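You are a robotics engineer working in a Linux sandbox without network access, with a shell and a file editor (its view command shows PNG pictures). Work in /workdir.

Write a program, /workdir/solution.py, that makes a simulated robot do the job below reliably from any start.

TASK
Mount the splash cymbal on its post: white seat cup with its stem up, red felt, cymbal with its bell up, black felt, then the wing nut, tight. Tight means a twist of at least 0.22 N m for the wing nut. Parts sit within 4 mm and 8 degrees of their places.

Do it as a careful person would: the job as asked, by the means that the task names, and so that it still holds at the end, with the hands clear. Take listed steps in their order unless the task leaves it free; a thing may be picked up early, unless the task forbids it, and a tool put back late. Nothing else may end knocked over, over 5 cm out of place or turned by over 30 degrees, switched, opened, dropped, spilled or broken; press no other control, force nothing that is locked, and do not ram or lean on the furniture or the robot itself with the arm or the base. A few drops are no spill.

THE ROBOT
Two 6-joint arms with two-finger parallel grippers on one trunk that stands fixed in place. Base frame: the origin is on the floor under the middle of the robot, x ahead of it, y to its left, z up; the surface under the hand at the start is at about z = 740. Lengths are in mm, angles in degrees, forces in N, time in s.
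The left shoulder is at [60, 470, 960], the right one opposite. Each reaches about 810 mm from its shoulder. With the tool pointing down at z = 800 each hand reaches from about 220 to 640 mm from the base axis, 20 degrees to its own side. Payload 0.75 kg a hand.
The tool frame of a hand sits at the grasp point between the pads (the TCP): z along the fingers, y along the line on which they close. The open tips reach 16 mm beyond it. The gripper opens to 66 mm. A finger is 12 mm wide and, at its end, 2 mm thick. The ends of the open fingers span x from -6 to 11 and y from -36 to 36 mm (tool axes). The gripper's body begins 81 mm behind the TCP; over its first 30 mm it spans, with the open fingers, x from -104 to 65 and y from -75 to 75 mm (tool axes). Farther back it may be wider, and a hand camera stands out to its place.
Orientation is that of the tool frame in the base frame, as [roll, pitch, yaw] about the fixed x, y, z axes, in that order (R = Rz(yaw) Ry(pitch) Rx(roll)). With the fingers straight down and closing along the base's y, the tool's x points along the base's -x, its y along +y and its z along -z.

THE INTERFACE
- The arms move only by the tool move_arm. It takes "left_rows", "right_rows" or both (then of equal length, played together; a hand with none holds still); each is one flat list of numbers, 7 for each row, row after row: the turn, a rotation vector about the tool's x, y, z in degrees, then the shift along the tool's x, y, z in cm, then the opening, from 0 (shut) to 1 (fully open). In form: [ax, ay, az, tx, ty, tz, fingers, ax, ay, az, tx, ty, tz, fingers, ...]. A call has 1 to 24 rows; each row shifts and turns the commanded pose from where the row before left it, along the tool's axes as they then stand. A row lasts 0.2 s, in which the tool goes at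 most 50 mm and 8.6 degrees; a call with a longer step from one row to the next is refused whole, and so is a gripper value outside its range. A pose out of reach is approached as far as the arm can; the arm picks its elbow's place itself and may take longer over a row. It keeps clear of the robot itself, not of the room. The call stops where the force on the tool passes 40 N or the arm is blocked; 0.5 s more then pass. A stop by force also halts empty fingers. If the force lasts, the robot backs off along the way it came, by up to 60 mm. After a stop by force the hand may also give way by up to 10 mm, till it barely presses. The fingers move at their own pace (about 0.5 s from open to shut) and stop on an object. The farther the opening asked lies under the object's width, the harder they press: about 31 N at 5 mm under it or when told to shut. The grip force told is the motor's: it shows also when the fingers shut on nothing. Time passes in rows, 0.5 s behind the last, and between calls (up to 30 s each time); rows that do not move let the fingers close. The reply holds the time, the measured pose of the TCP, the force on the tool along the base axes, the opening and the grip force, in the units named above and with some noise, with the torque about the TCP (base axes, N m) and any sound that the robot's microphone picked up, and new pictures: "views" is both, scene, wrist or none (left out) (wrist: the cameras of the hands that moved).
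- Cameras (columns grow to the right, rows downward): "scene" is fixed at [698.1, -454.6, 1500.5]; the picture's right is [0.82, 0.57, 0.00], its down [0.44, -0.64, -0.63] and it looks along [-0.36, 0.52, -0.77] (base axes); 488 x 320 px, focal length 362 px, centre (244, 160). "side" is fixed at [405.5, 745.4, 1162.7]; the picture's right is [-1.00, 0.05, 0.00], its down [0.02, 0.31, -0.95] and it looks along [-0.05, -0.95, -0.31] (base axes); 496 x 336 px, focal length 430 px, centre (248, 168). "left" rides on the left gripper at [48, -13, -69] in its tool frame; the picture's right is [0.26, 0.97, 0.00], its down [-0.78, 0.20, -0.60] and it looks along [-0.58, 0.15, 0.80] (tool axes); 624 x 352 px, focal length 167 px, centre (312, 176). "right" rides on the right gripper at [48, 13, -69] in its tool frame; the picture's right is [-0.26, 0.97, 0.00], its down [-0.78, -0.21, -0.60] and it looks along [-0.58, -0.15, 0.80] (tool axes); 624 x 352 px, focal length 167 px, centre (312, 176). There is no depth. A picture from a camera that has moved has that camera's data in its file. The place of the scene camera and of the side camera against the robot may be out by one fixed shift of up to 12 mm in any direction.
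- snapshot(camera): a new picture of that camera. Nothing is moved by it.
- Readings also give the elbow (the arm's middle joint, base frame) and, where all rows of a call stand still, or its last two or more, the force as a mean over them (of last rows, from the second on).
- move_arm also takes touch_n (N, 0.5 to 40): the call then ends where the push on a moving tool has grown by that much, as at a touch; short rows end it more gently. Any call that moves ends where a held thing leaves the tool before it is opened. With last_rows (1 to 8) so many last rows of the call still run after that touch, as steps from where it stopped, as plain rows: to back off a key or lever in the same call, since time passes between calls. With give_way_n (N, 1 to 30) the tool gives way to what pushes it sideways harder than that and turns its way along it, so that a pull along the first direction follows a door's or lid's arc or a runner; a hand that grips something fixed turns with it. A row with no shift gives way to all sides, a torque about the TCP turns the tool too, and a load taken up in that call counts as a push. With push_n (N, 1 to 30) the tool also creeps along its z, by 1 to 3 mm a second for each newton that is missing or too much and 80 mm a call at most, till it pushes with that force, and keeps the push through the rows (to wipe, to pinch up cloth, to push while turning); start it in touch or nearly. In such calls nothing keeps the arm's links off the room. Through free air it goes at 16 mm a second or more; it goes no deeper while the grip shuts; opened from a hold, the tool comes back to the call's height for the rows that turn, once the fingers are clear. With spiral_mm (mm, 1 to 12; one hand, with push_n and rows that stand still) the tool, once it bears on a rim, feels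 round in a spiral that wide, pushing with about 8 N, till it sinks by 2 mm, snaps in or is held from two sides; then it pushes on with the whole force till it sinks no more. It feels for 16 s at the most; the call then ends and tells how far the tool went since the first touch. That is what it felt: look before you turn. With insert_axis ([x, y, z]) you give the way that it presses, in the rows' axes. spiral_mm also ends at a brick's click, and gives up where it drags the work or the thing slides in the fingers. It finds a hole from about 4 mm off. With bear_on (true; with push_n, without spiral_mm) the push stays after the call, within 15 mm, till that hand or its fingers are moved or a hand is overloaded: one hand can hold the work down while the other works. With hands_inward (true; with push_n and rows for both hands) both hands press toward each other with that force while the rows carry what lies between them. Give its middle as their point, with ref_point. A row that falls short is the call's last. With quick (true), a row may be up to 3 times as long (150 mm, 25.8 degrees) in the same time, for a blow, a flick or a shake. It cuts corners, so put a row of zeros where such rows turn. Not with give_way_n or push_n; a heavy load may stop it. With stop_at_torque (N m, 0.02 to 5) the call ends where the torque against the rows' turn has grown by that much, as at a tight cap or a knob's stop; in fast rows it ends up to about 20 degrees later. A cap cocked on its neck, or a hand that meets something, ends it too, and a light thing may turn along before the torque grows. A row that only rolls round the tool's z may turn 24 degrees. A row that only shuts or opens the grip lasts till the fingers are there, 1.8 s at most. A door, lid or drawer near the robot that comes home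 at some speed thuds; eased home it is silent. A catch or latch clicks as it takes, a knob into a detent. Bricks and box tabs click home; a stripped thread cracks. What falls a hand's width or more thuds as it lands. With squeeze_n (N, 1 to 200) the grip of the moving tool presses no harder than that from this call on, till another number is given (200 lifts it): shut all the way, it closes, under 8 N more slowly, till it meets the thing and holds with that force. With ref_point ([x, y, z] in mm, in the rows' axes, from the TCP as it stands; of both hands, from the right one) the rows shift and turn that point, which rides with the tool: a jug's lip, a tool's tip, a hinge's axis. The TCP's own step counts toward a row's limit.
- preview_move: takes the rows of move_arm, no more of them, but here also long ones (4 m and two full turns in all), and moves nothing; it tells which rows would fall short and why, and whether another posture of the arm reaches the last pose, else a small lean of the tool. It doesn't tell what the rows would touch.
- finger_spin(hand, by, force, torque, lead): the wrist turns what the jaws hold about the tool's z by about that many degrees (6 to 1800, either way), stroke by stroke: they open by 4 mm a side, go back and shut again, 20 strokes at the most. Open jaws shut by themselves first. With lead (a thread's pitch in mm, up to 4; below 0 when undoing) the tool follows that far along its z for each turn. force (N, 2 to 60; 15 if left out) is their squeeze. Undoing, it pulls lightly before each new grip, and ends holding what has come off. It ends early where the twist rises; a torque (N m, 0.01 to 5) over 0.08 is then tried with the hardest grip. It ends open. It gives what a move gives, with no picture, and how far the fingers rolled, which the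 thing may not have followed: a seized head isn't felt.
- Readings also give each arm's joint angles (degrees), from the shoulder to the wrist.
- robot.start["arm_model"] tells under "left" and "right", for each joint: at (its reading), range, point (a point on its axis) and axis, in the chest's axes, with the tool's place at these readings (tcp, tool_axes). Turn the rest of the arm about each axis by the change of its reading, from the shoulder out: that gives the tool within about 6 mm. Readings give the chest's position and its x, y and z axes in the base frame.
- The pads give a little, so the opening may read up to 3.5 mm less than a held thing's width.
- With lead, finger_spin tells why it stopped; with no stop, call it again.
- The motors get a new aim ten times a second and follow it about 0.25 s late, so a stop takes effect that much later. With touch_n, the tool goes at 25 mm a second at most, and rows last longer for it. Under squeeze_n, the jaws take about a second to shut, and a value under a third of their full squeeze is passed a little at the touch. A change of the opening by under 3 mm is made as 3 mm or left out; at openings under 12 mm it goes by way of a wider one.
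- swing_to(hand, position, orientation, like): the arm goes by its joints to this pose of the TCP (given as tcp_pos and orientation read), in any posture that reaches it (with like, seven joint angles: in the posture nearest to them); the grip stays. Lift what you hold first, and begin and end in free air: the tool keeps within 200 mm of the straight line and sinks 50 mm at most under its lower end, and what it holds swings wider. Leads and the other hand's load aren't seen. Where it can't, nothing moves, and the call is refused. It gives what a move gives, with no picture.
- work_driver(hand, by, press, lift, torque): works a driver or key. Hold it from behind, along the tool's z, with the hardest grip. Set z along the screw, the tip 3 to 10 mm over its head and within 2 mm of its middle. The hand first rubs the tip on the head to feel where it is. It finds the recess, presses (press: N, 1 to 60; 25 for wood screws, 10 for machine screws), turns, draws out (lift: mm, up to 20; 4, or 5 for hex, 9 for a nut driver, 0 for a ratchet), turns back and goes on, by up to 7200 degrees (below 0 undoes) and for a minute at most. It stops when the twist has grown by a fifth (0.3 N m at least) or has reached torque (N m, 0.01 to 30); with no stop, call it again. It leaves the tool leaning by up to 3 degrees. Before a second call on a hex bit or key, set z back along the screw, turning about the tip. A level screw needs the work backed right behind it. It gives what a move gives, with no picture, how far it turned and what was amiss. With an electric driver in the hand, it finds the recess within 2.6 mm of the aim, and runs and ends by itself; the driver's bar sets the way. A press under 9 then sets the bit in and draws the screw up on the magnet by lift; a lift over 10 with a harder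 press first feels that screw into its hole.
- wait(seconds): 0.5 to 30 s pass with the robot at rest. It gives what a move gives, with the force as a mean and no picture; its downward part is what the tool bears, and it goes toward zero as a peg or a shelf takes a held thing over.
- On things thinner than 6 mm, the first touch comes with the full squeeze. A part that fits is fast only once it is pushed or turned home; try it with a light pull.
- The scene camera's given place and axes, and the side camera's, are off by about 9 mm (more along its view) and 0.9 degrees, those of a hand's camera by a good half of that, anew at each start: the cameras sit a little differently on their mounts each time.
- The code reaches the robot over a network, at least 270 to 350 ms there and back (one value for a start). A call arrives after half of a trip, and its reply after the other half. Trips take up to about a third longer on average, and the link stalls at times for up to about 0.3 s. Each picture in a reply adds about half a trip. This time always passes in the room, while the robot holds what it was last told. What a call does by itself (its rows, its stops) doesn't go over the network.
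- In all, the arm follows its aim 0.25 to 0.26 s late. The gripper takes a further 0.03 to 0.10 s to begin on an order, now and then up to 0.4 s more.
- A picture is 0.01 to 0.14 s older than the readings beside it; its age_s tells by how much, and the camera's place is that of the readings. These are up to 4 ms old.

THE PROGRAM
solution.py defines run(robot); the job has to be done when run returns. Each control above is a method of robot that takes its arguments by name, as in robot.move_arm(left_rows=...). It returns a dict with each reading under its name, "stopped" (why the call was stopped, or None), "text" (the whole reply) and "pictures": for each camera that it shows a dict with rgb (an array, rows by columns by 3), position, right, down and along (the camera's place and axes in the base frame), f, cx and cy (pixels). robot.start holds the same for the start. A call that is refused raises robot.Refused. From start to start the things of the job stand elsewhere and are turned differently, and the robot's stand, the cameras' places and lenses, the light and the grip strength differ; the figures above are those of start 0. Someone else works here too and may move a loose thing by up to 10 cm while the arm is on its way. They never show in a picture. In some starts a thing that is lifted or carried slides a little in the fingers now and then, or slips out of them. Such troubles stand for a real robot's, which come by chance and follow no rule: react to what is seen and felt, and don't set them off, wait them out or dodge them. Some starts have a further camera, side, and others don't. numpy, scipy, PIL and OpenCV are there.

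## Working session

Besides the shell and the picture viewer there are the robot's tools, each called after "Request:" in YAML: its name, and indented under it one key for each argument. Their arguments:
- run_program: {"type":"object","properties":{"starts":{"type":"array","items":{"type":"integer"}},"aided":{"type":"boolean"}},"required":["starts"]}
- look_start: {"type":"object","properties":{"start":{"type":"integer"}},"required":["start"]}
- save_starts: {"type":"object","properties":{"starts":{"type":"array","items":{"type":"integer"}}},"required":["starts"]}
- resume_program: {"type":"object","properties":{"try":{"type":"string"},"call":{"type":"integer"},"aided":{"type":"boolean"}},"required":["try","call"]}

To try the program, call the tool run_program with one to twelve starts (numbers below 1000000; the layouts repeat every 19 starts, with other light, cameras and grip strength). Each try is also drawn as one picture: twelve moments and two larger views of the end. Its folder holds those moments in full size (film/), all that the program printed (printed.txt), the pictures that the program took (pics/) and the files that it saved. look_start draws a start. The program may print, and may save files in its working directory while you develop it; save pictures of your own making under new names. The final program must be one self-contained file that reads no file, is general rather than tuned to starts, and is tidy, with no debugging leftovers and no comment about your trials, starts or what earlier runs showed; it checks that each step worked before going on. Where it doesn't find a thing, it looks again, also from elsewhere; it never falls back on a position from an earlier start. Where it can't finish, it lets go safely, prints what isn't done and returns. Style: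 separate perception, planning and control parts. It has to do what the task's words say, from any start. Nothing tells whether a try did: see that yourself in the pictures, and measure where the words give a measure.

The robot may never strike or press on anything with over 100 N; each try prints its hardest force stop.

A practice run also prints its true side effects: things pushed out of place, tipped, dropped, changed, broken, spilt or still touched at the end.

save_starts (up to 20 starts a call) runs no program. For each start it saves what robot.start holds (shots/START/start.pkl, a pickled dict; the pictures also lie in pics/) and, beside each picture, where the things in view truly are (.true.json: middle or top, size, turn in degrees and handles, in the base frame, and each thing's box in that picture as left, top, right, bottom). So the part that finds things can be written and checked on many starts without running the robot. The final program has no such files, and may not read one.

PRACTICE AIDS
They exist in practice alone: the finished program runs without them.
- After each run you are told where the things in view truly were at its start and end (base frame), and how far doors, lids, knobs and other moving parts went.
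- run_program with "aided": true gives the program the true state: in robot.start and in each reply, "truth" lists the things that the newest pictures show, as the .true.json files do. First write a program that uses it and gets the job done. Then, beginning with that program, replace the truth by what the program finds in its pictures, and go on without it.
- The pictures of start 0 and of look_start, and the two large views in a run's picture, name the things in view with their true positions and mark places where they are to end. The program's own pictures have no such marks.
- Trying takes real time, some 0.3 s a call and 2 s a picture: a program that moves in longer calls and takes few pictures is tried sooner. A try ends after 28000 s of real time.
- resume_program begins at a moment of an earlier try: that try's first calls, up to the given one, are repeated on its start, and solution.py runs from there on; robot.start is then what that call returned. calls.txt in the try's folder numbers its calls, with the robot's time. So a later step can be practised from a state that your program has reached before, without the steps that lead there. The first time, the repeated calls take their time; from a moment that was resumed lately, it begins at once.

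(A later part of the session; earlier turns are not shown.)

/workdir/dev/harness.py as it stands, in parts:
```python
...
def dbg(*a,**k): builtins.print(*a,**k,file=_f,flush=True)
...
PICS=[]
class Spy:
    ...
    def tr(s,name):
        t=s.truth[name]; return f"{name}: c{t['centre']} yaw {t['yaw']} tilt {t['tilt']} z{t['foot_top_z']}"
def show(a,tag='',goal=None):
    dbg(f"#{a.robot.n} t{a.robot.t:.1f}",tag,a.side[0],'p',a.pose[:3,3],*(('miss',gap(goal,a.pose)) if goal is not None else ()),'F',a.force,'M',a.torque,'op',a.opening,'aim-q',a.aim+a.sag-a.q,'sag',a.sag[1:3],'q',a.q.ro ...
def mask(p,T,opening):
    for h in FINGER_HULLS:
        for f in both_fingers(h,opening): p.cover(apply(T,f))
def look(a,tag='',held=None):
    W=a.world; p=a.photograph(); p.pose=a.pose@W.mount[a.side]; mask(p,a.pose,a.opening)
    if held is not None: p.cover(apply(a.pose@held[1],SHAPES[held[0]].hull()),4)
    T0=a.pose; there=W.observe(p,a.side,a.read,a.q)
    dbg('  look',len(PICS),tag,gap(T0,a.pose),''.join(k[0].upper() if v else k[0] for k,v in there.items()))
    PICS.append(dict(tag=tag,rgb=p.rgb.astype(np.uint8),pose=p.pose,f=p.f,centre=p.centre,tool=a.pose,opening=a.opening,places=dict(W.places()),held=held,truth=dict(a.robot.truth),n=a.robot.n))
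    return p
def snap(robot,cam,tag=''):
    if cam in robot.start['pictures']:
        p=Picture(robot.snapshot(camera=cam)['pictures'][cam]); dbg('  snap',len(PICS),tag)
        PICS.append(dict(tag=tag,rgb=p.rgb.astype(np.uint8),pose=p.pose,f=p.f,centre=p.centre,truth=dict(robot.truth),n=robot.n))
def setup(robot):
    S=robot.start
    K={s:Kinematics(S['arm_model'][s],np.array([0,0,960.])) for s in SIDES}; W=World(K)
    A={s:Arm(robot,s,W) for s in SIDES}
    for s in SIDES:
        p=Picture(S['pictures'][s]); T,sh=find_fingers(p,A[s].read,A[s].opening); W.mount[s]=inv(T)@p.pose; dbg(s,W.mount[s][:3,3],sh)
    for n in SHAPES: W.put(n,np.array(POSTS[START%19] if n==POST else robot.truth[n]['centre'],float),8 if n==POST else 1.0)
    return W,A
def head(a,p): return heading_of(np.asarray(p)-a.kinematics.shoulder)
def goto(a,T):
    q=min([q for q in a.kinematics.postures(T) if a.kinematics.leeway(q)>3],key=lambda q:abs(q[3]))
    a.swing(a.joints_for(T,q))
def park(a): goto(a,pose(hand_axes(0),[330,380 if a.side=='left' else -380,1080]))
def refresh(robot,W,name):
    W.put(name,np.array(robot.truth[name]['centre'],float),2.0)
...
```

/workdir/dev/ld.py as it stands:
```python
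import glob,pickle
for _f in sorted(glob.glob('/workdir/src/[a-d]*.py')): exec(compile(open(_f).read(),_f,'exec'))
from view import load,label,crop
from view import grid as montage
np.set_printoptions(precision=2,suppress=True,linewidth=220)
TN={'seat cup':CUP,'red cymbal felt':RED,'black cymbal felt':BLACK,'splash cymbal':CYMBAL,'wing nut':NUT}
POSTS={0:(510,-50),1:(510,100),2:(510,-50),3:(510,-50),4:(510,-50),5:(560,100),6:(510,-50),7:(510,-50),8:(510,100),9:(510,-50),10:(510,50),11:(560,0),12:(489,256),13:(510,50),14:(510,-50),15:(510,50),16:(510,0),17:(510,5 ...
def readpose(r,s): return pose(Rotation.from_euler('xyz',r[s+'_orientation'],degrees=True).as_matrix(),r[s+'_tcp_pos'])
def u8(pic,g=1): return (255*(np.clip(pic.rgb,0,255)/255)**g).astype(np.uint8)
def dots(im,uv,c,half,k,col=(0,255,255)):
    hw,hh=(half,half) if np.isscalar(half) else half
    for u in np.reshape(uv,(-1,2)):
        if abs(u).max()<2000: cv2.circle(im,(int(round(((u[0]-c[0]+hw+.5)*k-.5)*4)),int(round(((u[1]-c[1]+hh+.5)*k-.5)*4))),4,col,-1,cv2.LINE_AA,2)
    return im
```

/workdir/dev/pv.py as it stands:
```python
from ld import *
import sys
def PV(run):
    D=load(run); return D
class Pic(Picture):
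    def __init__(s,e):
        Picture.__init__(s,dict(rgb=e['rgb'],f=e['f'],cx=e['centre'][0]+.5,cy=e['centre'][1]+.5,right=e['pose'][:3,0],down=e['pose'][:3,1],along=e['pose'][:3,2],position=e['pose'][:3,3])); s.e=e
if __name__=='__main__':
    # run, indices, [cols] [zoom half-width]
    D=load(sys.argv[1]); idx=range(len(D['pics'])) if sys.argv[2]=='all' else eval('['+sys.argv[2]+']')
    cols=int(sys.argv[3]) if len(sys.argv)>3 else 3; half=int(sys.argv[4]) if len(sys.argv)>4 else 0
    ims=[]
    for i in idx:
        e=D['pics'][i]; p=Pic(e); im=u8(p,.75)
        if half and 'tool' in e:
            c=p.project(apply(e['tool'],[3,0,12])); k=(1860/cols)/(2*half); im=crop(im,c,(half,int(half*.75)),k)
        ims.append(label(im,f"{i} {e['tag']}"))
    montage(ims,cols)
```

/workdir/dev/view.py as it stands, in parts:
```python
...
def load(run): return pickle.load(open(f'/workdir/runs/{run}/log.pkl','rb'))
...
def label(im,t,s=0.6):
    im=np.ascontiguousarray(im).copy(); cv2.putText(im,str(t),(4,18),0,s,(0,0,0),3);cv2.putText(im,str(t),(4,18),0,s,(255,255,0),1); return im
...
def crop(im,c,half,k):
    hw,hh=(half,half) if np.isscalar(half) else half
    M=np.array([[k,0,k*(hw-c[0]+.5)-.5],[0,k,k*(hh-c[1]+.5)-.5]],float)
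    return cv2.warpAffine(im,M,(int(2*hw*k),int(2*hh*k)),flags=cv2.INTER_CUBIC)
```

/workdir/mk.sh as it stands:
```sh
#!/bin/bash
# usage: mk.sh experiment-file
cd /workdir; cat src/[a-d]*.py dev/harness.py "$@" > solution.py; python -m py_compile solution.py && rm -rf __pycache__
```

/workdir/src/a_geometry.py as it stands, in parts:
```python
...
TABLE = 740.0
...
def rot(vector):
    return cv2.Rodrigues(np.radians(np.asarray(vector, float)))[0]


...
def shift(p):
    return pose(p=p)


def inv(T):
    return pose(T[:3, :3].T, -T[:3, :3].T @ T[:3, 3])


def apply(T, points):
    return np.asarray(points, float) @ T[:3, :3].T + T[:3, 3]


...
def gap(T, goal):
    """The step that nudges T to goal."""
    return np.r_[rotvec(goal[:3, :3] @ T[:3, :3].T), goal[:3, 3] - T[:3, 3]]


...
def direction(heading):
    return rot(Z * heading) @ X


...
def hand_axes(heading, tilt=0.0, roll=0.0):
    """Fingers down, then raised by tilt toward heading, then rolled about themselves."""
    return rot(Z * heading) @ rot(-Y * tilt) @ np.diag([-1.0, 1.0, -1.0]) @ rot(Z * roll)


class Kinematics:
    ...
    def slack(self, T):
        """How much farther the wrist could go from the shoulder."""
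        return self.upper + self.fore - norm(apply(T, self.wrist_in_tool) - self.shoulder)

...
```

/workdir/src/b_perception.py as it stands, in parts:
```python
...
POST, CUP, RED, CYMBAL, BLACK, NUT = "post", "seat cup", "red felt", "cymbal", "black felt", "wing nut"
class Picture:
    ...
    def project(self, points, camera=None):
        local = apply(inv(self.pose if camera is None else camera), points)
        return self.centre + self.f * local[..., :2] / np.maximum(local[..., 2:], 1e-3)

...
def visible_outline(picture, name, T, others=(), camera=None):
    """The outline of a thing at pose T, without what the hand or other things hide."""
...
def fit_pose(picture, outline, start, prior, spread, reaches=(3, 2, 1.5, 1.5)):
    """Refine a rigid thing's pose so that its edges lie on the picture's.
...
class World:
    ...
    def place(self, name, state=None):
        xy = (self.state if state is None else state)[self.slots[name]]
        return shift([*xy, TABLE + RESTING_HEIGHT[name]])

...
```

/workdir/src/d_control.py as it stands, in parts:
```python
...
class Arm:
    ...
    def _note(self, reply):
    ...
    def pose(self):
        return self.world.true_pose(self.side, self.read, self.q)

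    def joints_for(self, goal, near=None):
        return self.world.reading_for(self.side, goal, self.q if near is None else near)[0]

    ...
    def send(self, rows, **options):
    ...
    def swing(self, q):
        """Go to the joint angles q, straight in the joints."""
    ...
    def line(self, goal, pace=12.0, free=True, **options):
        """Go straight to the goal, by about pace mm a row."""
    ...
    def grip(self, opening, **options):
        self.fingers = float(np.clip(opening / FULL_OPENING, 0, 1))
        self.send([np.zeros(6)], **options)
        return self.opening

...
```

View /workdir/v/a.png

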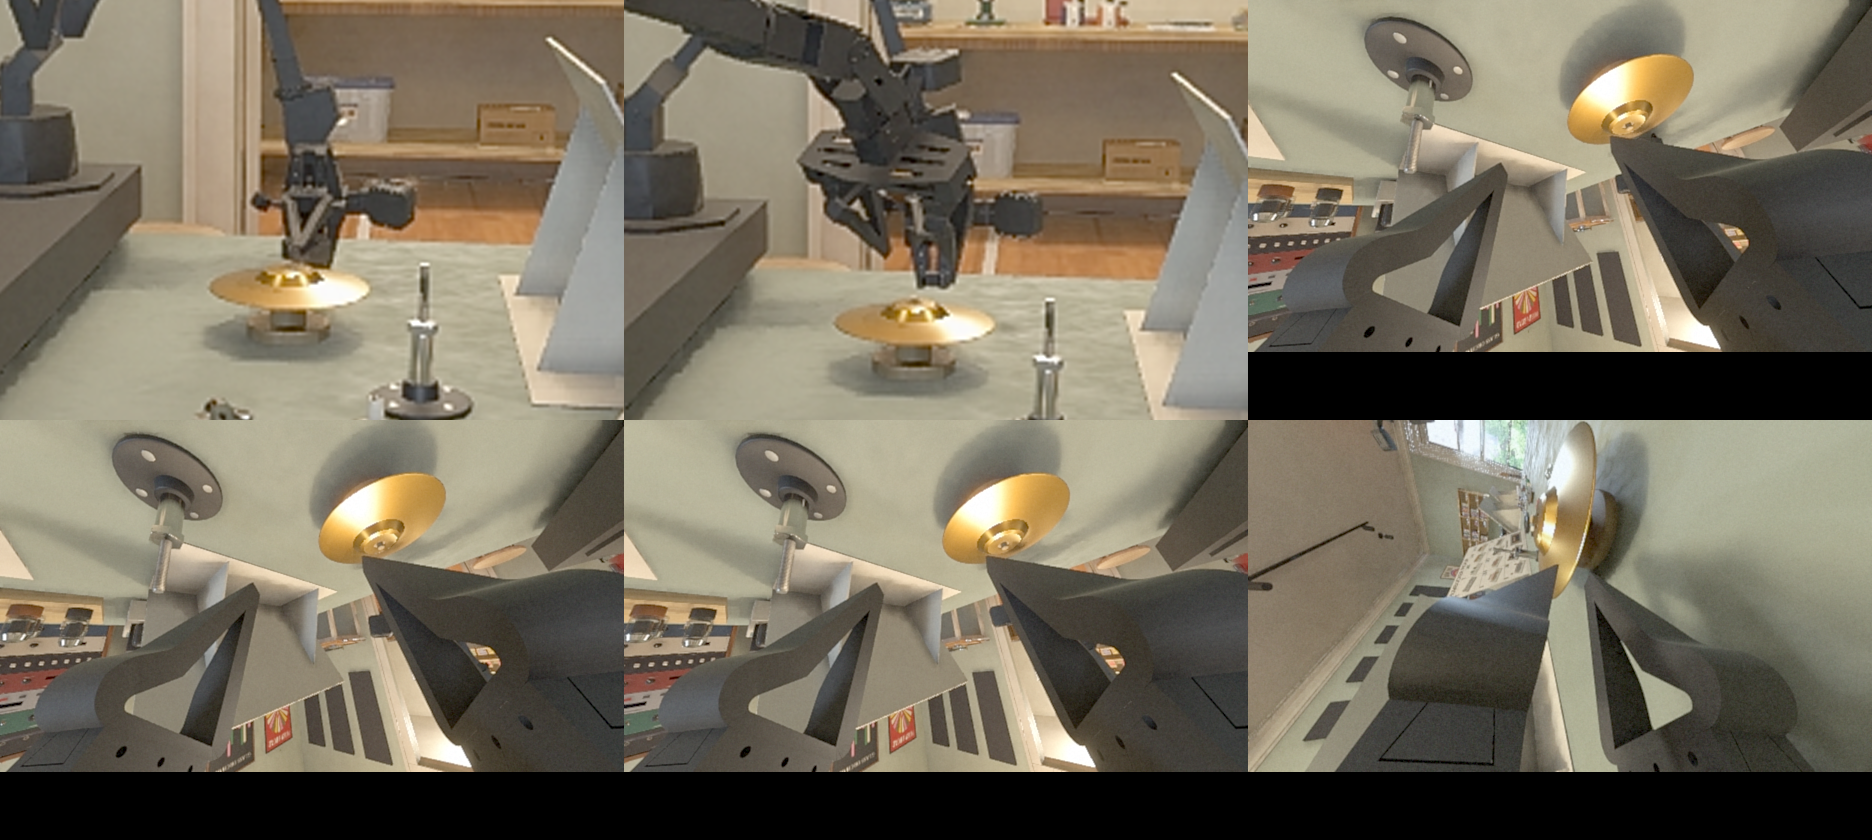

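View /workdir/runs/010_start10/film.png

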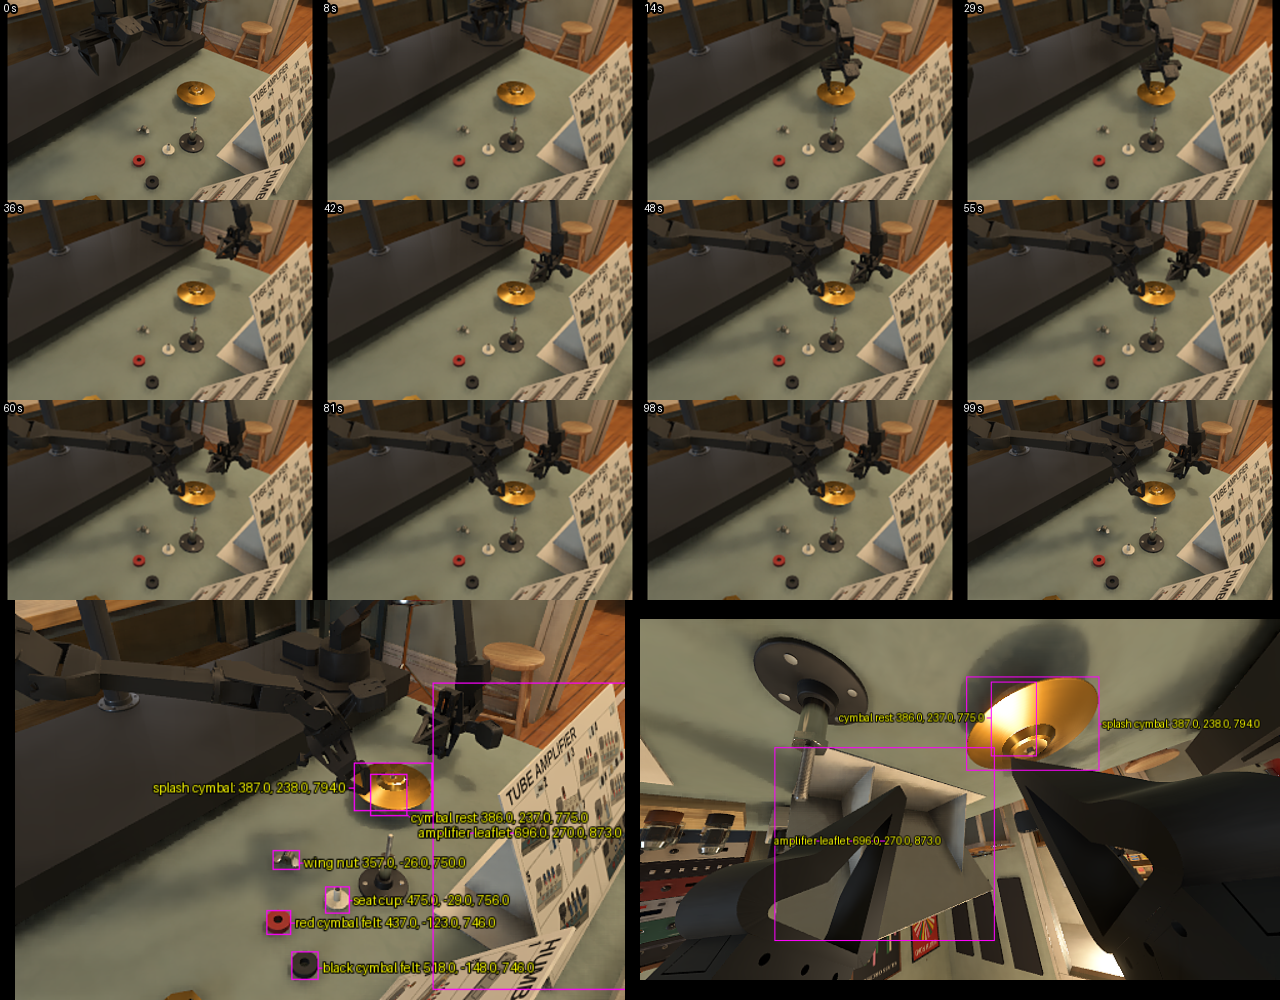

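```bash
cd /workdir; cat > dev/prim.py <<'E'
TIP=np.array([3.2,0,16]); GRIP=np.array([3.2,0,13])
def tilt_for(a,p,roll=0,margin=14,lo=8):
    for t in range(lo,60):
        R=hand_axes(head(a,p),t,roll)
        if a.kinematics.slack(pose(R,p-R@GRIP))>margin: return t
def held_fit(a,name,held,tag=''):
    p=look(a,tag,(name,held)); p.free[:]=1; mask(p,a.pose,a.opening)
    T,share=fit_pose(p,lambda T:visible_outline(p,name,T),a.pose@held,a.pose@held,[3,3,.1,2,2,2],(5,3,2,1.5))
    dbg('  held',name,gap(a.pose@held,T),round(share,2),'at',T[:3,3],'axis',T[:3,2]*57.3,a.robot.tr(name)); PICS[-1]['fit']=(name,T)
    return inv(a.pose)@T
def pick(a,name):
    W=a.world; refresh(a.robot,W,name); c=W.place(name)[:3,3]
    t=max(tilt_for(a,c+[0,0,40]),tilt_for(a,W.place(POST)[:3,3]+[0,0,135])); R=hand_axes(head(a,c),t); dbg('tilt',t)
    h=(1.2 if name==CUP else 2.5)+3*np.cos(np.radians(t))+4.85*np.sin(np.radians(t))
    at=lambda up: pose(R,W.place(name)[:3,3]+[0,0,h+up]-R@GRIP)
    a.grip(62); a.swing(a.joints_for(shift(-30*direction(head(a,c)))@at(150))); a.line(at(45)); look(a,'pre'); a.line(at(15),pace=6); look(a,'pre')
    a.line(at(0),pace=4); show(a,'down',at(0)); T=a.pose
    a.grip(0,squeeze_n=200); show(a,'grip',at(0))
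    held=inv(T)@W.place(name); held[1,3]-=apply(held,[0,0,h])[1]; W.standing.discard(name)
    a.line(shift([0,0,40])@a.pose); held=held_fit(a,name,held,'lift')
    a.line(shift([0,0,100]-30*direction(head(a,c)))@a.pose)
    return held,t
def over(a,held,R0,z,off=(0,0)):
    ax=R0@held[:3,2]; R=rot(np.degrees(np.cross(ax,Z)))@R0
    return pose(R,a.world.place(POST)[:3,3]+[*off,z]-R@held[:3,3])
def where(a,held): return (a.pose@held)[:3,3]-a.world.place(POST)[:3,3]
def hold(a,n=3,**k):
    a.send([np.zeros(6)]*n,**k)
def survey(A):
    l,r=A['left'],A['right']
    for p,t in (([350,150,1000],10),([430,50,950],20)):
        park(r) if t==10 else None
        T=pose(hand_axes(head(l,p),t),p); goto(l,T); look(l)
    park(l)
    for p,t in (([400,-100,980],10),([430,0,950],20)):
        T=pose(hand_axes(head(r,p),t),p); goto(r,T); look(r)
def retreat(a,name):
    a.grip(60); show(a,'open'); look(a,'open'); dbg(a.robot.tr(name))
    T=a.pose; a.line(pose(T[:3,:3],np.r_[T[:2,3]-15*direction(head(a,T[:3,3]))[:2],TABLE+160])); look(a,'clear'); dbg(a.robot.tr(name))
    a.line(shift(-60*direction(head(a,T[:3,3])))@a.pose)
E
cat > dev/e7.py <<'E'
def experiment(robot):
    W,A=setup(robot); l,r=A['left'],A['right']; survey(A); a=r
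    held,t=pick(a,CUP); R0=hand_axes(head(a,W.place(POST)[:3,3]),t)
    a.swing(a.joints_for(over(a,held,R0,150)))
    for off in ((0,0),(2.5,0),(0,-3),(-2,2),(0,0)):
        a.line(over(a,held,R0,132),pace=6); held=held_fit(a,CUP,held,'over')
        a.line(over(a,held,R0,121,off),pace=3); show(a,'near'); dbg('   w',where(a,held))
        a.line(over(a,held,R0,115,off),pace=2,free=False); show(a,'touch'); dbg('   w',where(a,held))
        if where(a,held)[2]>116.3:
            hold(a,8,push_n=6,spiral_mm=5,insert_axis=(a.pose[:3,:3].T@-Z).tolist()); a.aim=a.q.copy(); show(a,'spiral'); dbg('   w',where(a,held))
        held=held_fit(a,CUP,held,'in')
        if off!=(0,0) or len(PICS)<11:
            a.line(shift([0,0,135-where(a,held)[2]])@a.pose,pace=4); show(a,'out')
    for z in (100,85,72):
        a.line(over(a,held,R0,z),pace=3,free=False); show(a,'down'); dbg('   w',where(a,held))
    retreat(a,CUP)
    held,t=pick(a,RED); R0=hand_axes(head(a,W.place(POST)[:3,3]),t)
    a.swing(a.joints_for(over(a,held,R0,150))); a.line(over(a,held,R0,132),pace=6); held=held_fit(a,RED,held,'over')
    for z in (120,106,98,88,79):
        a.line(over(a,held,R0,z),pace=3,free=z>105); show(a,'down'); dbg('   w',where(a,held))
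        if where(a,held)[2]>z+2:
            hold(a,8,push_n=6,spiral_mm=5,insert_axis=(a.pose[:3,:3].T@-Z).tolist()); a.aim=a.q.copy(); show(a,'spiral'); dbg('   w',where(a,held))
    retreat(a,RED); park(r)
    c=W.place(CYMBAL)[:3,3]; T=pose(hand_axes(head(l,c),10),c+[0,0,120]); goto(l,T); look(l)
    d=direction(-90)
    def at(rad,z,pitch=21):
        R=hand_axes(-90,90-pitch,-90); return pose(R,np.r_[W.place(CYMBAL)[:2,3],TABLE+z]-rad*d-R@TIP)
    l.grip(26)
    goto(l,at(110,160)); look(l)
    l.line(at(100,70)); look(l)
    l.line(at(88,48),pace=5); show(l,'pre',at(88,48)); look(l)
    l.line(at(57,47),pace=5); show(l,'in',at(57,47)); look(l); dbg(robot.tr(CYMBAL))
    W.standing.discard(CYMBAL)
    goto(r,pose(hand_axes(60,20),[350,60,930])); look(r)
    l.grip(0,squeeze_n=10); show(l,'grip'); look(l); look(r); dbg(robot.tr(CYMBAL))
    l.line(at(57,62,13),pace=3,free=False); show(l,'lift',at(57,62,13)); look(l); look(r); dbg(robot.tr(CYMBAL))
    l.grip(0,squeeze_n=200); show(l,'grip'); look(l); dbg(robot.tr(CYMBAL))
    l.line(at(57,90,5),pace=4); show(l,'lift',at(57,90,5)); look(l); look(r); dbg(robot.tr(CYMBAL))
    T=at(57,130,0); l.line(T,pace=5); show(l,'level',T); look(l); look(r); dbg(robot.tr(CYMBAL))
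    for i in range(2):
        l._note(robot.wait(seconds=15)); show(l,'wait'); look(l); dbg(robot.tr(CYMBAL))
    dbg(robot.tr('cymbal rest')); snap(robot,'side')
E
./mk.sh dev/prim.py dev/e7.py
```

```text
(no output)
```

Request:
run_program:
  starts: [10]
  aided: true

```text
start 10: the program ran to its end; ended at 340 s after 125 calls; force stops 0; side effects: sp cymbal is still touched; picture: runs/011_start10/film.png
truly, at the start (base frame, mm): seat cup middle [475.0, -29.0, 756.0], turned -168.0 degrees; red cymbal felt middle [437.0, -123.0, 746.0], turned 44.0 degrees; splash cymbal middle [386.0, 237.0, 794.0], turned -105.0 degrees; black cymbal felt middle [518.0, -148.0, 746.0], turned -63.0 degrees; wing nut middle [357.0, -26.0, 750.0], turned 26.0 degrees; cymbal rest middle [386.0, 237.0, 775.0], turned -105.0 degrees; brass base plate middle [450.0, -365.0, 761.0], turned -90.0 degrees; pickup cover middle [555.0, -365.0, 748.0], turned -93.0 degrees
truly, at the end (base frame, mm): seat cup middle [510.0, 50.0, 826.0], turned -162.0 degrees; red cymbal felt middle [510.0, 50.0, 824.0], turned 38.0 degrees; splash cymbal middle [388.0, 229.0, 868.0], turned -106.0 degrees; black cymbal felt middle [518.0, -148.0, 746.0], turned -63.0 degrees; wing nut middle [357.0, -26.0, 750.0], turned 26.0 degrees; cymbal rest middle [387.0, 238.0, 775.0], turned -105.0 degrees; amplifier leaflet middle [696.0, 270.0, 873.0], turned 90.0 degrees
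```

```bash
cd /workdir; sed 's/ sag .*//; s/  */ /g' runs/011_start10/dev.txt | grep -v '^ look' 
```

```text
left [ 48.99 -19.99 -68.86] 0.9782608695652174
right [ 51.6 16.57 -71.42] 0.9456521739130435
tilt 31
#17 t23.6 down r p [472.88 -29.67 761.7 ] miss [ 0.56 -0.54 -0.16 0.3 1.75 2.64] F [-0.8 -0.7 1.2] M [-0.09 0.07 0. ] op 62.1 aim-q [-0.18 1.12 -0.47 0.36 0.12 -0.5 ]
#18 t25.4 grip r p [472.91 -29.42 760.78] miss [ 0.27 -0.39 0.28 0.33 2.01 1.72] F [-1.9 -1.8 3.5] M [-0.01 0.02 -0.01] op 37.1 aim-q [-0.14 0.89 -0.08 -0.1 -0.37 0.38]
 held seat cup [ 1.19 -0.12 0. 1.02 0.73 1.42] 0.7 at [474.01 -30.05 774.7 ] axis [ 0.41 -0.23 57.3 ] seat cup: c[474.0, -31.0, 790.0] yaw -168.0 tilt 1 z[774.0, 807.0]
 held seat cup [-0.18 -0.43 -0. 0.26 -0.04 -0.33] 0.71 at [510.43 49.58 867.72] axis [-0.48 0.45 57.3 ] seat cup: c[510.0, 49.0, 883.0] yaw -166.0 tilt 2 z[867.0, 900.0]
#25 t36.1 near r p [506.56 48.84 881.38] F [1.4 1.1 1.7] M [-0.07 0.11 0.01] op 37.1 aim-q [-0.14 1.01 0.31 0.23 -0.2 0.11]
 w [ -0.99 0.48 120.72]
#26 t37.7 touch r p [507.15 49.14 877.97] F [-0.6 1.3 0.6] M [-0.06 0.03 0. ] op 37.1 aim-q [-0.18 0.83 1.14 0.19 -0.91 -0.07]
 w [ -0.37 0.76 117.31]
 # 27 move_arm None ['the right tool went since the first touch: [-0.5, 0.2, -0.8]']
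#27 t58.3 spiral r p [507.72 49.86 830.69] F [-11.5 -13.9 10.5] M [ 0.04 -0.2 -0.08] op 37.1 aim-q [-0.06 1.33 0.7 0.16 -0.1 -0.02]
 w [ 0.73 1.87 70.15]
 held seat cup [-0.52 0.5 -0. -0.7 -0.47 0.87] 0.61 at [510.61 51.69 810.32] axis [-0.77 -0.35 57.29] seat cup: c[510.0, 51.0, 826.0] yaw -167.0 tilt 0 z[810.0, 842.0]
#29 t63.2 out r p [508.06 51.39 881.94] F [-0.2 -0.1 -3.5] M [ 0.04 -0.08 -0.01] op 37.1 aim-q [-0.07 -1.67 0.08 -0.23 0.17 0.27]
 held seat cup [ 0.07 0.05 0. -0.53 -0.1 0.23] 0.78 at [505.01 51.17 862.01] axis [ 1.19 0.17 57.29] seat cup: c[506.0, 50.0, 877.0] yaw -166.0 tilt 2 z[861.0, 894.0]
#32 t66.7 near r p [511.14 53.07 890.92] F [-3.7 -4.6 -0.2] M [-0.05 0.11 0. ] op 37.1 aim-q [-0.36 1.16 -0.04 -0.18 -0.17 0.06]
 w [ 2.88 4.67 131.47]
#33 t69.6 touch r p [508.43 52.17 878.15] F [-3.5 -3. 2.9] M [ 0.04 -0.04 -0.04] op 37.1 aim-q [-0.36 1.29 0.33 -0.41 -0.03 0.07]
 w [ -0.1 3.64 118.66]
 # 34 move_arm stopped in row 8 (right hand): it sank and bears again, or is held from two sides; the commanded pose is now the measured one ['the right tool went since the first touch: [-0.5, -2.3, -47.6]']
#34 t78.3 spiral r p [508.17 49.64 830.51] F [-1.7 -0.6 4.3] M [-0.16 0.12 -0.02] op 37.1 aim-q [-0.06 1.33 0.7 0.16 -0.1 -0.02]
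 w [-0.04 1.37 71.07]
 held seat cup [-0.85 0.46 0. -0.09 -0.23 0.2 ] 0.8 at [510.37 51.4 810.74] axis [-0.36 -0.32 57.3 ] seat cup: c[510.0, 50.0, 826.0] yaw -166.0 tilt 0 z[810.0, 842.0]
#36 t83.3 out r p [509.33 50.62 904.3 ] F [ 0.2 0.3 -2.1] M [ 0.11 -0.05 0. ] op 37.1 aim-q [-0.02 -0.63 -0.45 -0.27 0.37 0.35]
 held seat cup [ 0.45 -0.09 0. 0.71 0.7 -0.34] 0.72 at [512.83 52.64 885.09] axis [-1.09 -1.44 57.27] seat cup: c[512.0, 51.0, 900.0] yaw -167.0 tilt 1 z[884.0, 917.0]
#39 t88.1 near r p [506.81 45.69 882.8 ] F [0.7 0.2 0.9] M [-0.08 0.03 0.01] op 37.1 aim-q [-0.19 1.1 0.3 -0.03 -0.22 -0.11]
 w [ -0.94 -2.4 123.15]
#40 t90.0 touch r p [507.39 46.02 879.2 ] F [-0.6 -0.6 2. ] M [-0.08 0.08 0. ] op 37.1 aim-q [-0.23 1.25 0.67 0.35 -0.58 -0.57]
 w [ -0.34 -2.05 119.55]
 # 41 move_arm stopped in row 8 (right hand): it sank and bears again, or is held from two sides; the commanded pose is now the measured one ['the right tool went since the first touch: [-0.1, 3.4, -47.5]']
#41 t98.8 spiral r p [508.19 50.38 830.83] F [-2.5 -4. 5.5] M [-0.09 0.1 -0.02] op 37.1 aim-q [-0.06 1.33 0.7 0.16 -0.1 -0.02]
 w [ 0.64 2.43 71.21]
 held seat cup [-0.43 -0.08 -0. -0.69 -0.78 0.41] 0.81 at [510.21 51.36 810.75] axis [-0.58 -0.01 57.3 ] seat cup: c[510.0, 51.0, 826.0] yaw -167.0 tilt 0 z[810.0, 842.0]
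#43 t103.8 out r p [509.86 52.12 906.86] F [-1.2 -0.9 -2.4] M [ 0.09 -0.05 0.02] op 37.1 aim-q [-0.05 -0.78 0.01 0.12 0.11 -0. ]
 held seat cup [ 0.5 0.02 0. 0.38 0.45 -0.28] 0.8 at [511.03 50.01 878.47] axis [-0.39 -0.91 57.29] seat cup: c[511.0, 49.0, 894.0] yaw -166.0 tilt 0 z[877.0, 910.0]
#46 t108.0 near r p [508.09 51.71 889.63] F [-4.7 -5.4 -0.5] M [ 0.07 -0.01 -0.02] op 37.1 aim-q [ 0.13 1.23 -0.24 -0.12 -0.13 0.24]
 w [ 0.29 3.47 130.15]
#47 t110.5 touch r p [505.56 51.62 878.08] F [-2. -3. 4.6] M [-0.05 0.05 -0.01] op 37.1 aim-q [ 0.03 1.3 0.33 0.18 -0.15 -0. ]
 w [ -2.47 3.26 118.57]
 # 48 move_arm stopped in row 8 (right hand): it sank and bears again, or is held from two sides; the commanded pose is now the measured one ['the right tool went since the first touch: [3.0, -1.8, -47.4]']
#48 t126.8 spiral r p [508.76 49.96 830.28] F [-4.4 -4.4 8.1] M [-0.12 0.05 0.01] op 37.1 aim-q [-0.06 1.33 0.7 0.16 -0.1 -0.02]
 w [ 0.69 1.98 70.81]
 held seat cup [-0.81 -0.25 -0. 0. 0.04 0.14] 0.69 at [510.89 51.79 810.75] axis [-0.28 -0.53 57.3 ] seat cup: c[510.0, 50.0, 826.0] yaw -166.0 tilt 1 z[810.0, 843.0]
#50 t131.8 out r p [509.51 50.82 905.78] F [-0.1 -0.4 -2.1] M [ 0.12 -0.05 0. ] op 37.1 aim-q [-0.02 -0.69 -0.21 -0.21 0.15 0.2 ]
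 held seat cup [ 0.05 0.15 -0. 0.46 0.66 -0.22] 0.69 at [511.88 51.39 880.43] axis [-0.42 -0.8 57.29] seat cup: c[511.0, 49.0, 896.0] yaw -167.0 tilt 1 z[879.0, 912.0]
#53 t136.3 near r p [506.55 48.23 884.54] F [-1. -3.1 0.4] M [-0.02 0.07 -0.01] op 37.1 aim-q [ 0. 1.35 -0.13 -0.17 0.21 0.24]
 w [ -0.93 0.91 125. ]
#54 t138.4 touch r p [508.05 48.22 879.92] F [-3. -1.8 0.8] M [-0.08 0.06 -0.01] op 37.1 aim-q [-0.14 1.34 -0.11 0.05 0.01 0.24]
 w [ 0.53 0.81 120.35]
 # 55 move_arm None ['the right tool went since the first touch: [-1.3, -1.2, -0.7]']
#55 t159.3 spiral r p [507.42 48.64 830.24] F [-2.5 -4.3 9. ] M [ 0.16 -0.24 -0.03] op 37.1 aim-q [-0.06 1.33 0.7 0.16 -0.1 -0.02]
 w [ 0.67 1.99 70.92]
 held seat cup [-2.14 2.35 0. -0.89 -1.49 0.63] 0.77 at [509.88 50.45 810.7 ] axis [-0.06 -0.38 57.3 ] seat cup: c[510.0, 50.0, 826.0] yaw -167.0 tilt 0 z[810.0, 842.0]
#57 t163.0 down r p [506.88 48.84 839.33] F [13.5 14. -9.7] M [ 0.3 -0.35 0.01] op 37.1 aim-q [-0.11 -3.08 0.29 0.07 0.68 -0.01]
 w [-0.95 0.27 80.58]
#58 t164.3 down r p [506.99 48.91 837.95] F [9.2 8.2 1.6] M [-0.06 -0.08 0. ] op 37.1 aim-q [-0.25 -1.63 0.54 0.44 -0.01 -0.02]
 w [-0.75 0.57 79.23]
#59 t165.8 down r p [506.7 48.95 831.02] F [4.1 3.2 3.4] M [-0.06 -0.03 0.02] op 37.1 aim-q [-0.22 0.8 0.39 0.18 -0.33 0.05]
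 w [-0.99 0.65 72.31]
#60 t167.5 open r p [506.49 49.35 830.6 ] F [1.7 2.1 0.6] M [-0.1 0.07 0.01] op 60.0 aim-q [-0.21 0.79 0.3 -0.07 -0.13 0.18]
seat cup: c[510.0, 50.0, 826.0] yaw -167.0 tilt 0 z[810.0, 842.0]
seat cup: c[510.0, 50.0, 826.0] yaw -167.0 tilt 0 z[810.0, 842.0]
tilt 31
#71 t184.5 down r p [ 435.12 -125.45 762.1 ] miss [ 0.24 -0.36 -0.09 1.68 0.75 1.74] F [-0.6 0.1 0.3] M [-0.07 0.12 0.01] op 63.2 aim-q [ 0.15 1.04 -0.11 0.43 -0.1 -0.48]
#72 t186.4 grip r p [ 435.12 -125.27 761.19] miss [ 0.23 -0.23 -0.14 1.68 0.93 0.83] F [-0.4 0. 1. ] M [-0.09 0.06 0.03] op 26.4 aim-q [ 0.15 0.88 0.01 0.04 -0.17 -0.19]
 held red felt [-0.19 0.58 0. 0.78 1.7 1.17] 0.44 at [ 436.79 -124. 776.96] axis [ 1.01 0.65 57.29] red felt: c[437.0, -126.0, 783.0] yaw 43.0 tilt 1 z[777.0, 790.0]
 held red felt [ 3.67 0.99 0. -0.95 0.32 -0.21] 0.47 at [509.59 50.49 870.08] axis [ 1.4 -3.54 57.17] red felt: c[509.0, 46.0, 877.0] yaw 49.0 tilt 1 z[870.0, 883.0]
#79 t197.9 down r p [508.84 47.59 880.14] F [-5.2 -6.4 -1.1] M [ 0.09 -0.03 -0.01] op 26.4 aim-q [ 0.13 0.89 -0.19 -0.17 0.06 0.25]
 w [ 0.35 -0.58 118.86]
#80 t199.8 down r p [509.82 49.17 878.3 ] F [-2.7 -4.4 14.7] M [-0.19 0.26 0.05] op 26.4 aim-q [ 0.08 1.75 0.49 0.06 -0.29 0.23]
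 w [ 1.64 1.28 117.07]
 # 81 move_arm stopped in row 8 (right hand): it sank and bears again, or is held from two sides; the commanded pose is now the measured one ['the right tool went since the first touch: [-2.9, 0.4, -15.5]']
#81 t203.6 spiral r p [507.02 49.89 863.07] F [1.9 2.9 4.8] M [-0.11 0.12 -0.01] op 26.4 aim-q [ 0.02 1.25 0.68 -0.08 -0.13 0.16]
 w [ -0.95 1.98 101.86]
#82 t204.9 down r p [510.33 50.91 877.09] F [-5.1 -5.7 -0.3] M [ 0.04 -0.07 0.01] op 26.4 aim-q [-0.1 2.33 -0.1 -0.02 0.3 0.16]
 w [ 2.26 3.31 115.91]
 # 83 move_arm None ['the right tool went since the first touch: [-3.2, -3.5, -1.1]']
#83 t223.8 spiral r p [507.6 49.28 861.98] F [-4.7 0.9 11.3] M [-0.19 0.11 -0.04] op 26.4 aim-q [ 0.02 1.25 0.68 -0.08 -0.13 0.16]
 w [ -0.49 2.27 100.9 ]
#84 t225.7 down r p [508.95 51.04 861.95] F [-11.6 -4.3 9.1] M [-0.04 0.11 0.03] op 26.1 aim-q [ 0.03 1.95 -0.17 -0.39 0.24 0.41]
 w [ 0.74 3.32 100.74]
 # 85 move_arm None ['the right tool went since the first touch: [-0.7, 1.6, -0.1]']
#85 t242.9 spiral r p [507.98 52.29 861.96] F [12.1 9.4 6.8] M [-0.09 0.01 0.03] op 26.1 aim-q [ 0.02 1.25 0.68 -0.08 -0.13 0.16]
 w [ 0.05 4.24 100.74]
#86 t245.4 down r p [508.02 52.06 861.96] F [-4.1 -7.1 10.3] M [-0.09 -0.07 0.01] op 26.4 aim-q [-0.32 2.64 0.84 -0.02 -0.97 -0.37]
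 w [ -0.18 4.43 100.76]
 # 87 move_arm None ['the right tool went since the first touch: [0.8, -3.0, 0.6]']
#87 t262.4 spiral r p [508.73 49.32 862.78] F [-6.2 -3.6 5.1] M [-0.01 0.1 0.02] op 26.4 aim-q [ 0.02 1.25 0.68 -0.08 -0.13 0.16]
 w [ 0.03 1.64 101.54]
#88 t264.6 open r p [508.92 48.94 861.71] F [3. 2.6 0.1] M [-0.06 0.08 0.01] op 60.3 aim-q [-0.03 1.27 0.43 0.26 0.11 0. ]
red felt: c[510.0, 50.0, 824.0] yaw 38.0 tilt 0 z[818.0, 830.0]
red felt: c[510.0, 50.0, 824.0] yaw 38.0 tilt 0 z[818.0, 830.0]
#101 t283.7 pre l p [389.02 341.85 793.43] miss [-0.16 -0. -0.02 0.14 0.32 -0.3 ] F [-2.9 -0.4 2. ] M [-0.07 0.06 -0.09] op 26.1 aim-q [ 0.15 0.93 -0.3 0.21 -0.27 -0.22]
#103 t286.6 in l p [388.61 311.68 790.88] miss [ 0.18 0.29 0.37 -0.28 1.14 -1.85] F [ 3. 0.2 -3.1] M [-0.06 0.04 -0.05] op 26.1 aim-q [ 0.19 -0.96 0.29 0.15 -0.1 0.15]
cymbal: c[386.0, 237.0, 794.0] yaw -105.0 tilt 0 z[784.0, 804.0]
#107 t292.2 grip l p [387.8 311.01 791.91] F [0. 1.7 0.5] M [-0.23 0. -0.05] op 8.4 aim-q [ 0.1 -0.72 0.07 0.04 -0.17 0.44]
cymbal: c[387.0, 237.0, 794.0] yaw -105.0 tilt 1 z[782.0, 806.0]
#110 t296.1 lift l p [389.05 311.22 804.71] miss [ 0.02 0.08 0.17 0.18 0.02 -0.89] F [-3.5 0.7 2.3] M [ 0.04 0.03 -0.06] op 3.8 aim-q [-0.11 0.87 -0.37 0.04 0.29 -0.19]
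cymbal: c[387.0, 236.0, 797.0] yaw -106.0 tilt 11 z[769.0, 825.0]
#113 t298.4 grip l p [389.52 311.15 806.32] F [-2.5 1.5 4.8] M [-0.25 0.01 -0.02] op 2.9 aim-q [-0.07 0.8 -0.18 -0.01 -0.23 0.02]
cymbal: c[387.0, 236.0, 797.0] yaw -106.0 tilt 12 z[768.0, 827.0]
#115 t301.4 lift l p [388.57 311.42 829.6 ] miss [ 0.23 0.18 -0.21 -0.3 -0.14 -1.79] F [-1.6 -0.2 0.4] M [ 0.21 0.01 -0.01] op 1.2 aim-q [-0.14 0.78 -0.18 0.29 0.27 0.01]
cymbal: c[387.0, 237.0, 818.0] yaw -106.0 tilt 16 z[783.0, 854.0]
#118 t305.2 level l p [390.04 311.6 868.66] miss [ 0.38 0.23 0.11 1.17 -0.02 -1.34] F [ 2.9 0.3 -4.1] M [0.17 0. 0.01] op 1.2 aim-q [-0.03 -1.02 0.42 0.2 0.36 0.11]
cymbal: c[390.0, 230.0, 864.0] yaw -106.0 tilt 11 z[835.0, 892.0]
#121 t322.2 wait l p [388.56 310.85 871.67] F [ 0.8 0.5 -3.7] M [ 0.14 0.01 -0.01] op 1.2 aim-q [-0.14 -0.62 0.06 0.1 0.07 0.06]
cymbal: c[388.0, 229.0, 866.0] yaw -106.0 tilt 11 z[838.0, 895.0]
#123 t338.7 wait l p [388.72 310.69 873.51] F [ 1.3 0.4 -2.1] M [ 0.11 -0.03 0.04] op 1.2 aim-q [-0.17 -0.29 -0.02 0.05 0.05 0.01]
cymbal: c[388.0, 229.0, 868.0] yaw -106.0 tilt 11 z[840.0, 896.0]
cymbal rest: c[387.0, 238.0, 775.0] yaw -105.0 tilt 0 z[740.0, 810.0]
 snap 42 
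```

```bash
cd /workdir/dev; grep look ../runs/011_start10/dev.txt | awk '{print $2,$3,$NF}' | tr '\n' ';'; python - <<'E'
from pv import *
D=load('011_start10'); P=D['pics']
ims=[]
for i in (5,6,7,8,17,19,21,22,23,24,25,16):
    e=P[i]; p=Pic(e); c=p.project(apply(e['tool'],[3,0,14])); im=crop(u8(p,.7),c,(78,70),3)
    if 'fit' in e:
        n,T=e['fit']; dots(im,p.project(visible_outline(p,n,T)[0]),c,(78,70),3)
    ims.append(label(im,f"{i} {e['tag']}"))
montage(ims,4)
montage([label(u8(Pic(P[i]),.7),i) for i in (29,30,32,33,37,38,39,40,42)],3,'v/b.png')
E
```

```text
0 [-1.8 BCPS;1 [ BPRS;2 [-0.99 BCPRS;3 [-0.06 BCPS;4 pre BPS;5 pre BPS;6 lift BP;7 over CP;8 in CP;9 over CP;10 in CP;11 over CP;12 in CP;13 over CP;14 in CP;15 over CP;16 in CP;17 open CP;18 clear CP;19 pre BPR;20 pre PR;21 lift B;22 over CP;23 open CP;24 clear CP;25 [ CP;26 [ CP;27 [ BCP;28 [-0.03 BC;29 [ BC;30 [ BP;31 [-0.02 Bp;32 [ P;33 [ Bp;34 [-0.01 P;35 [-0.01 Bp;36 [ bp;37 [-0.01 P;38 [-0.12 BP;39 [ P;40 [0.03 BP;41 [ BP;
```

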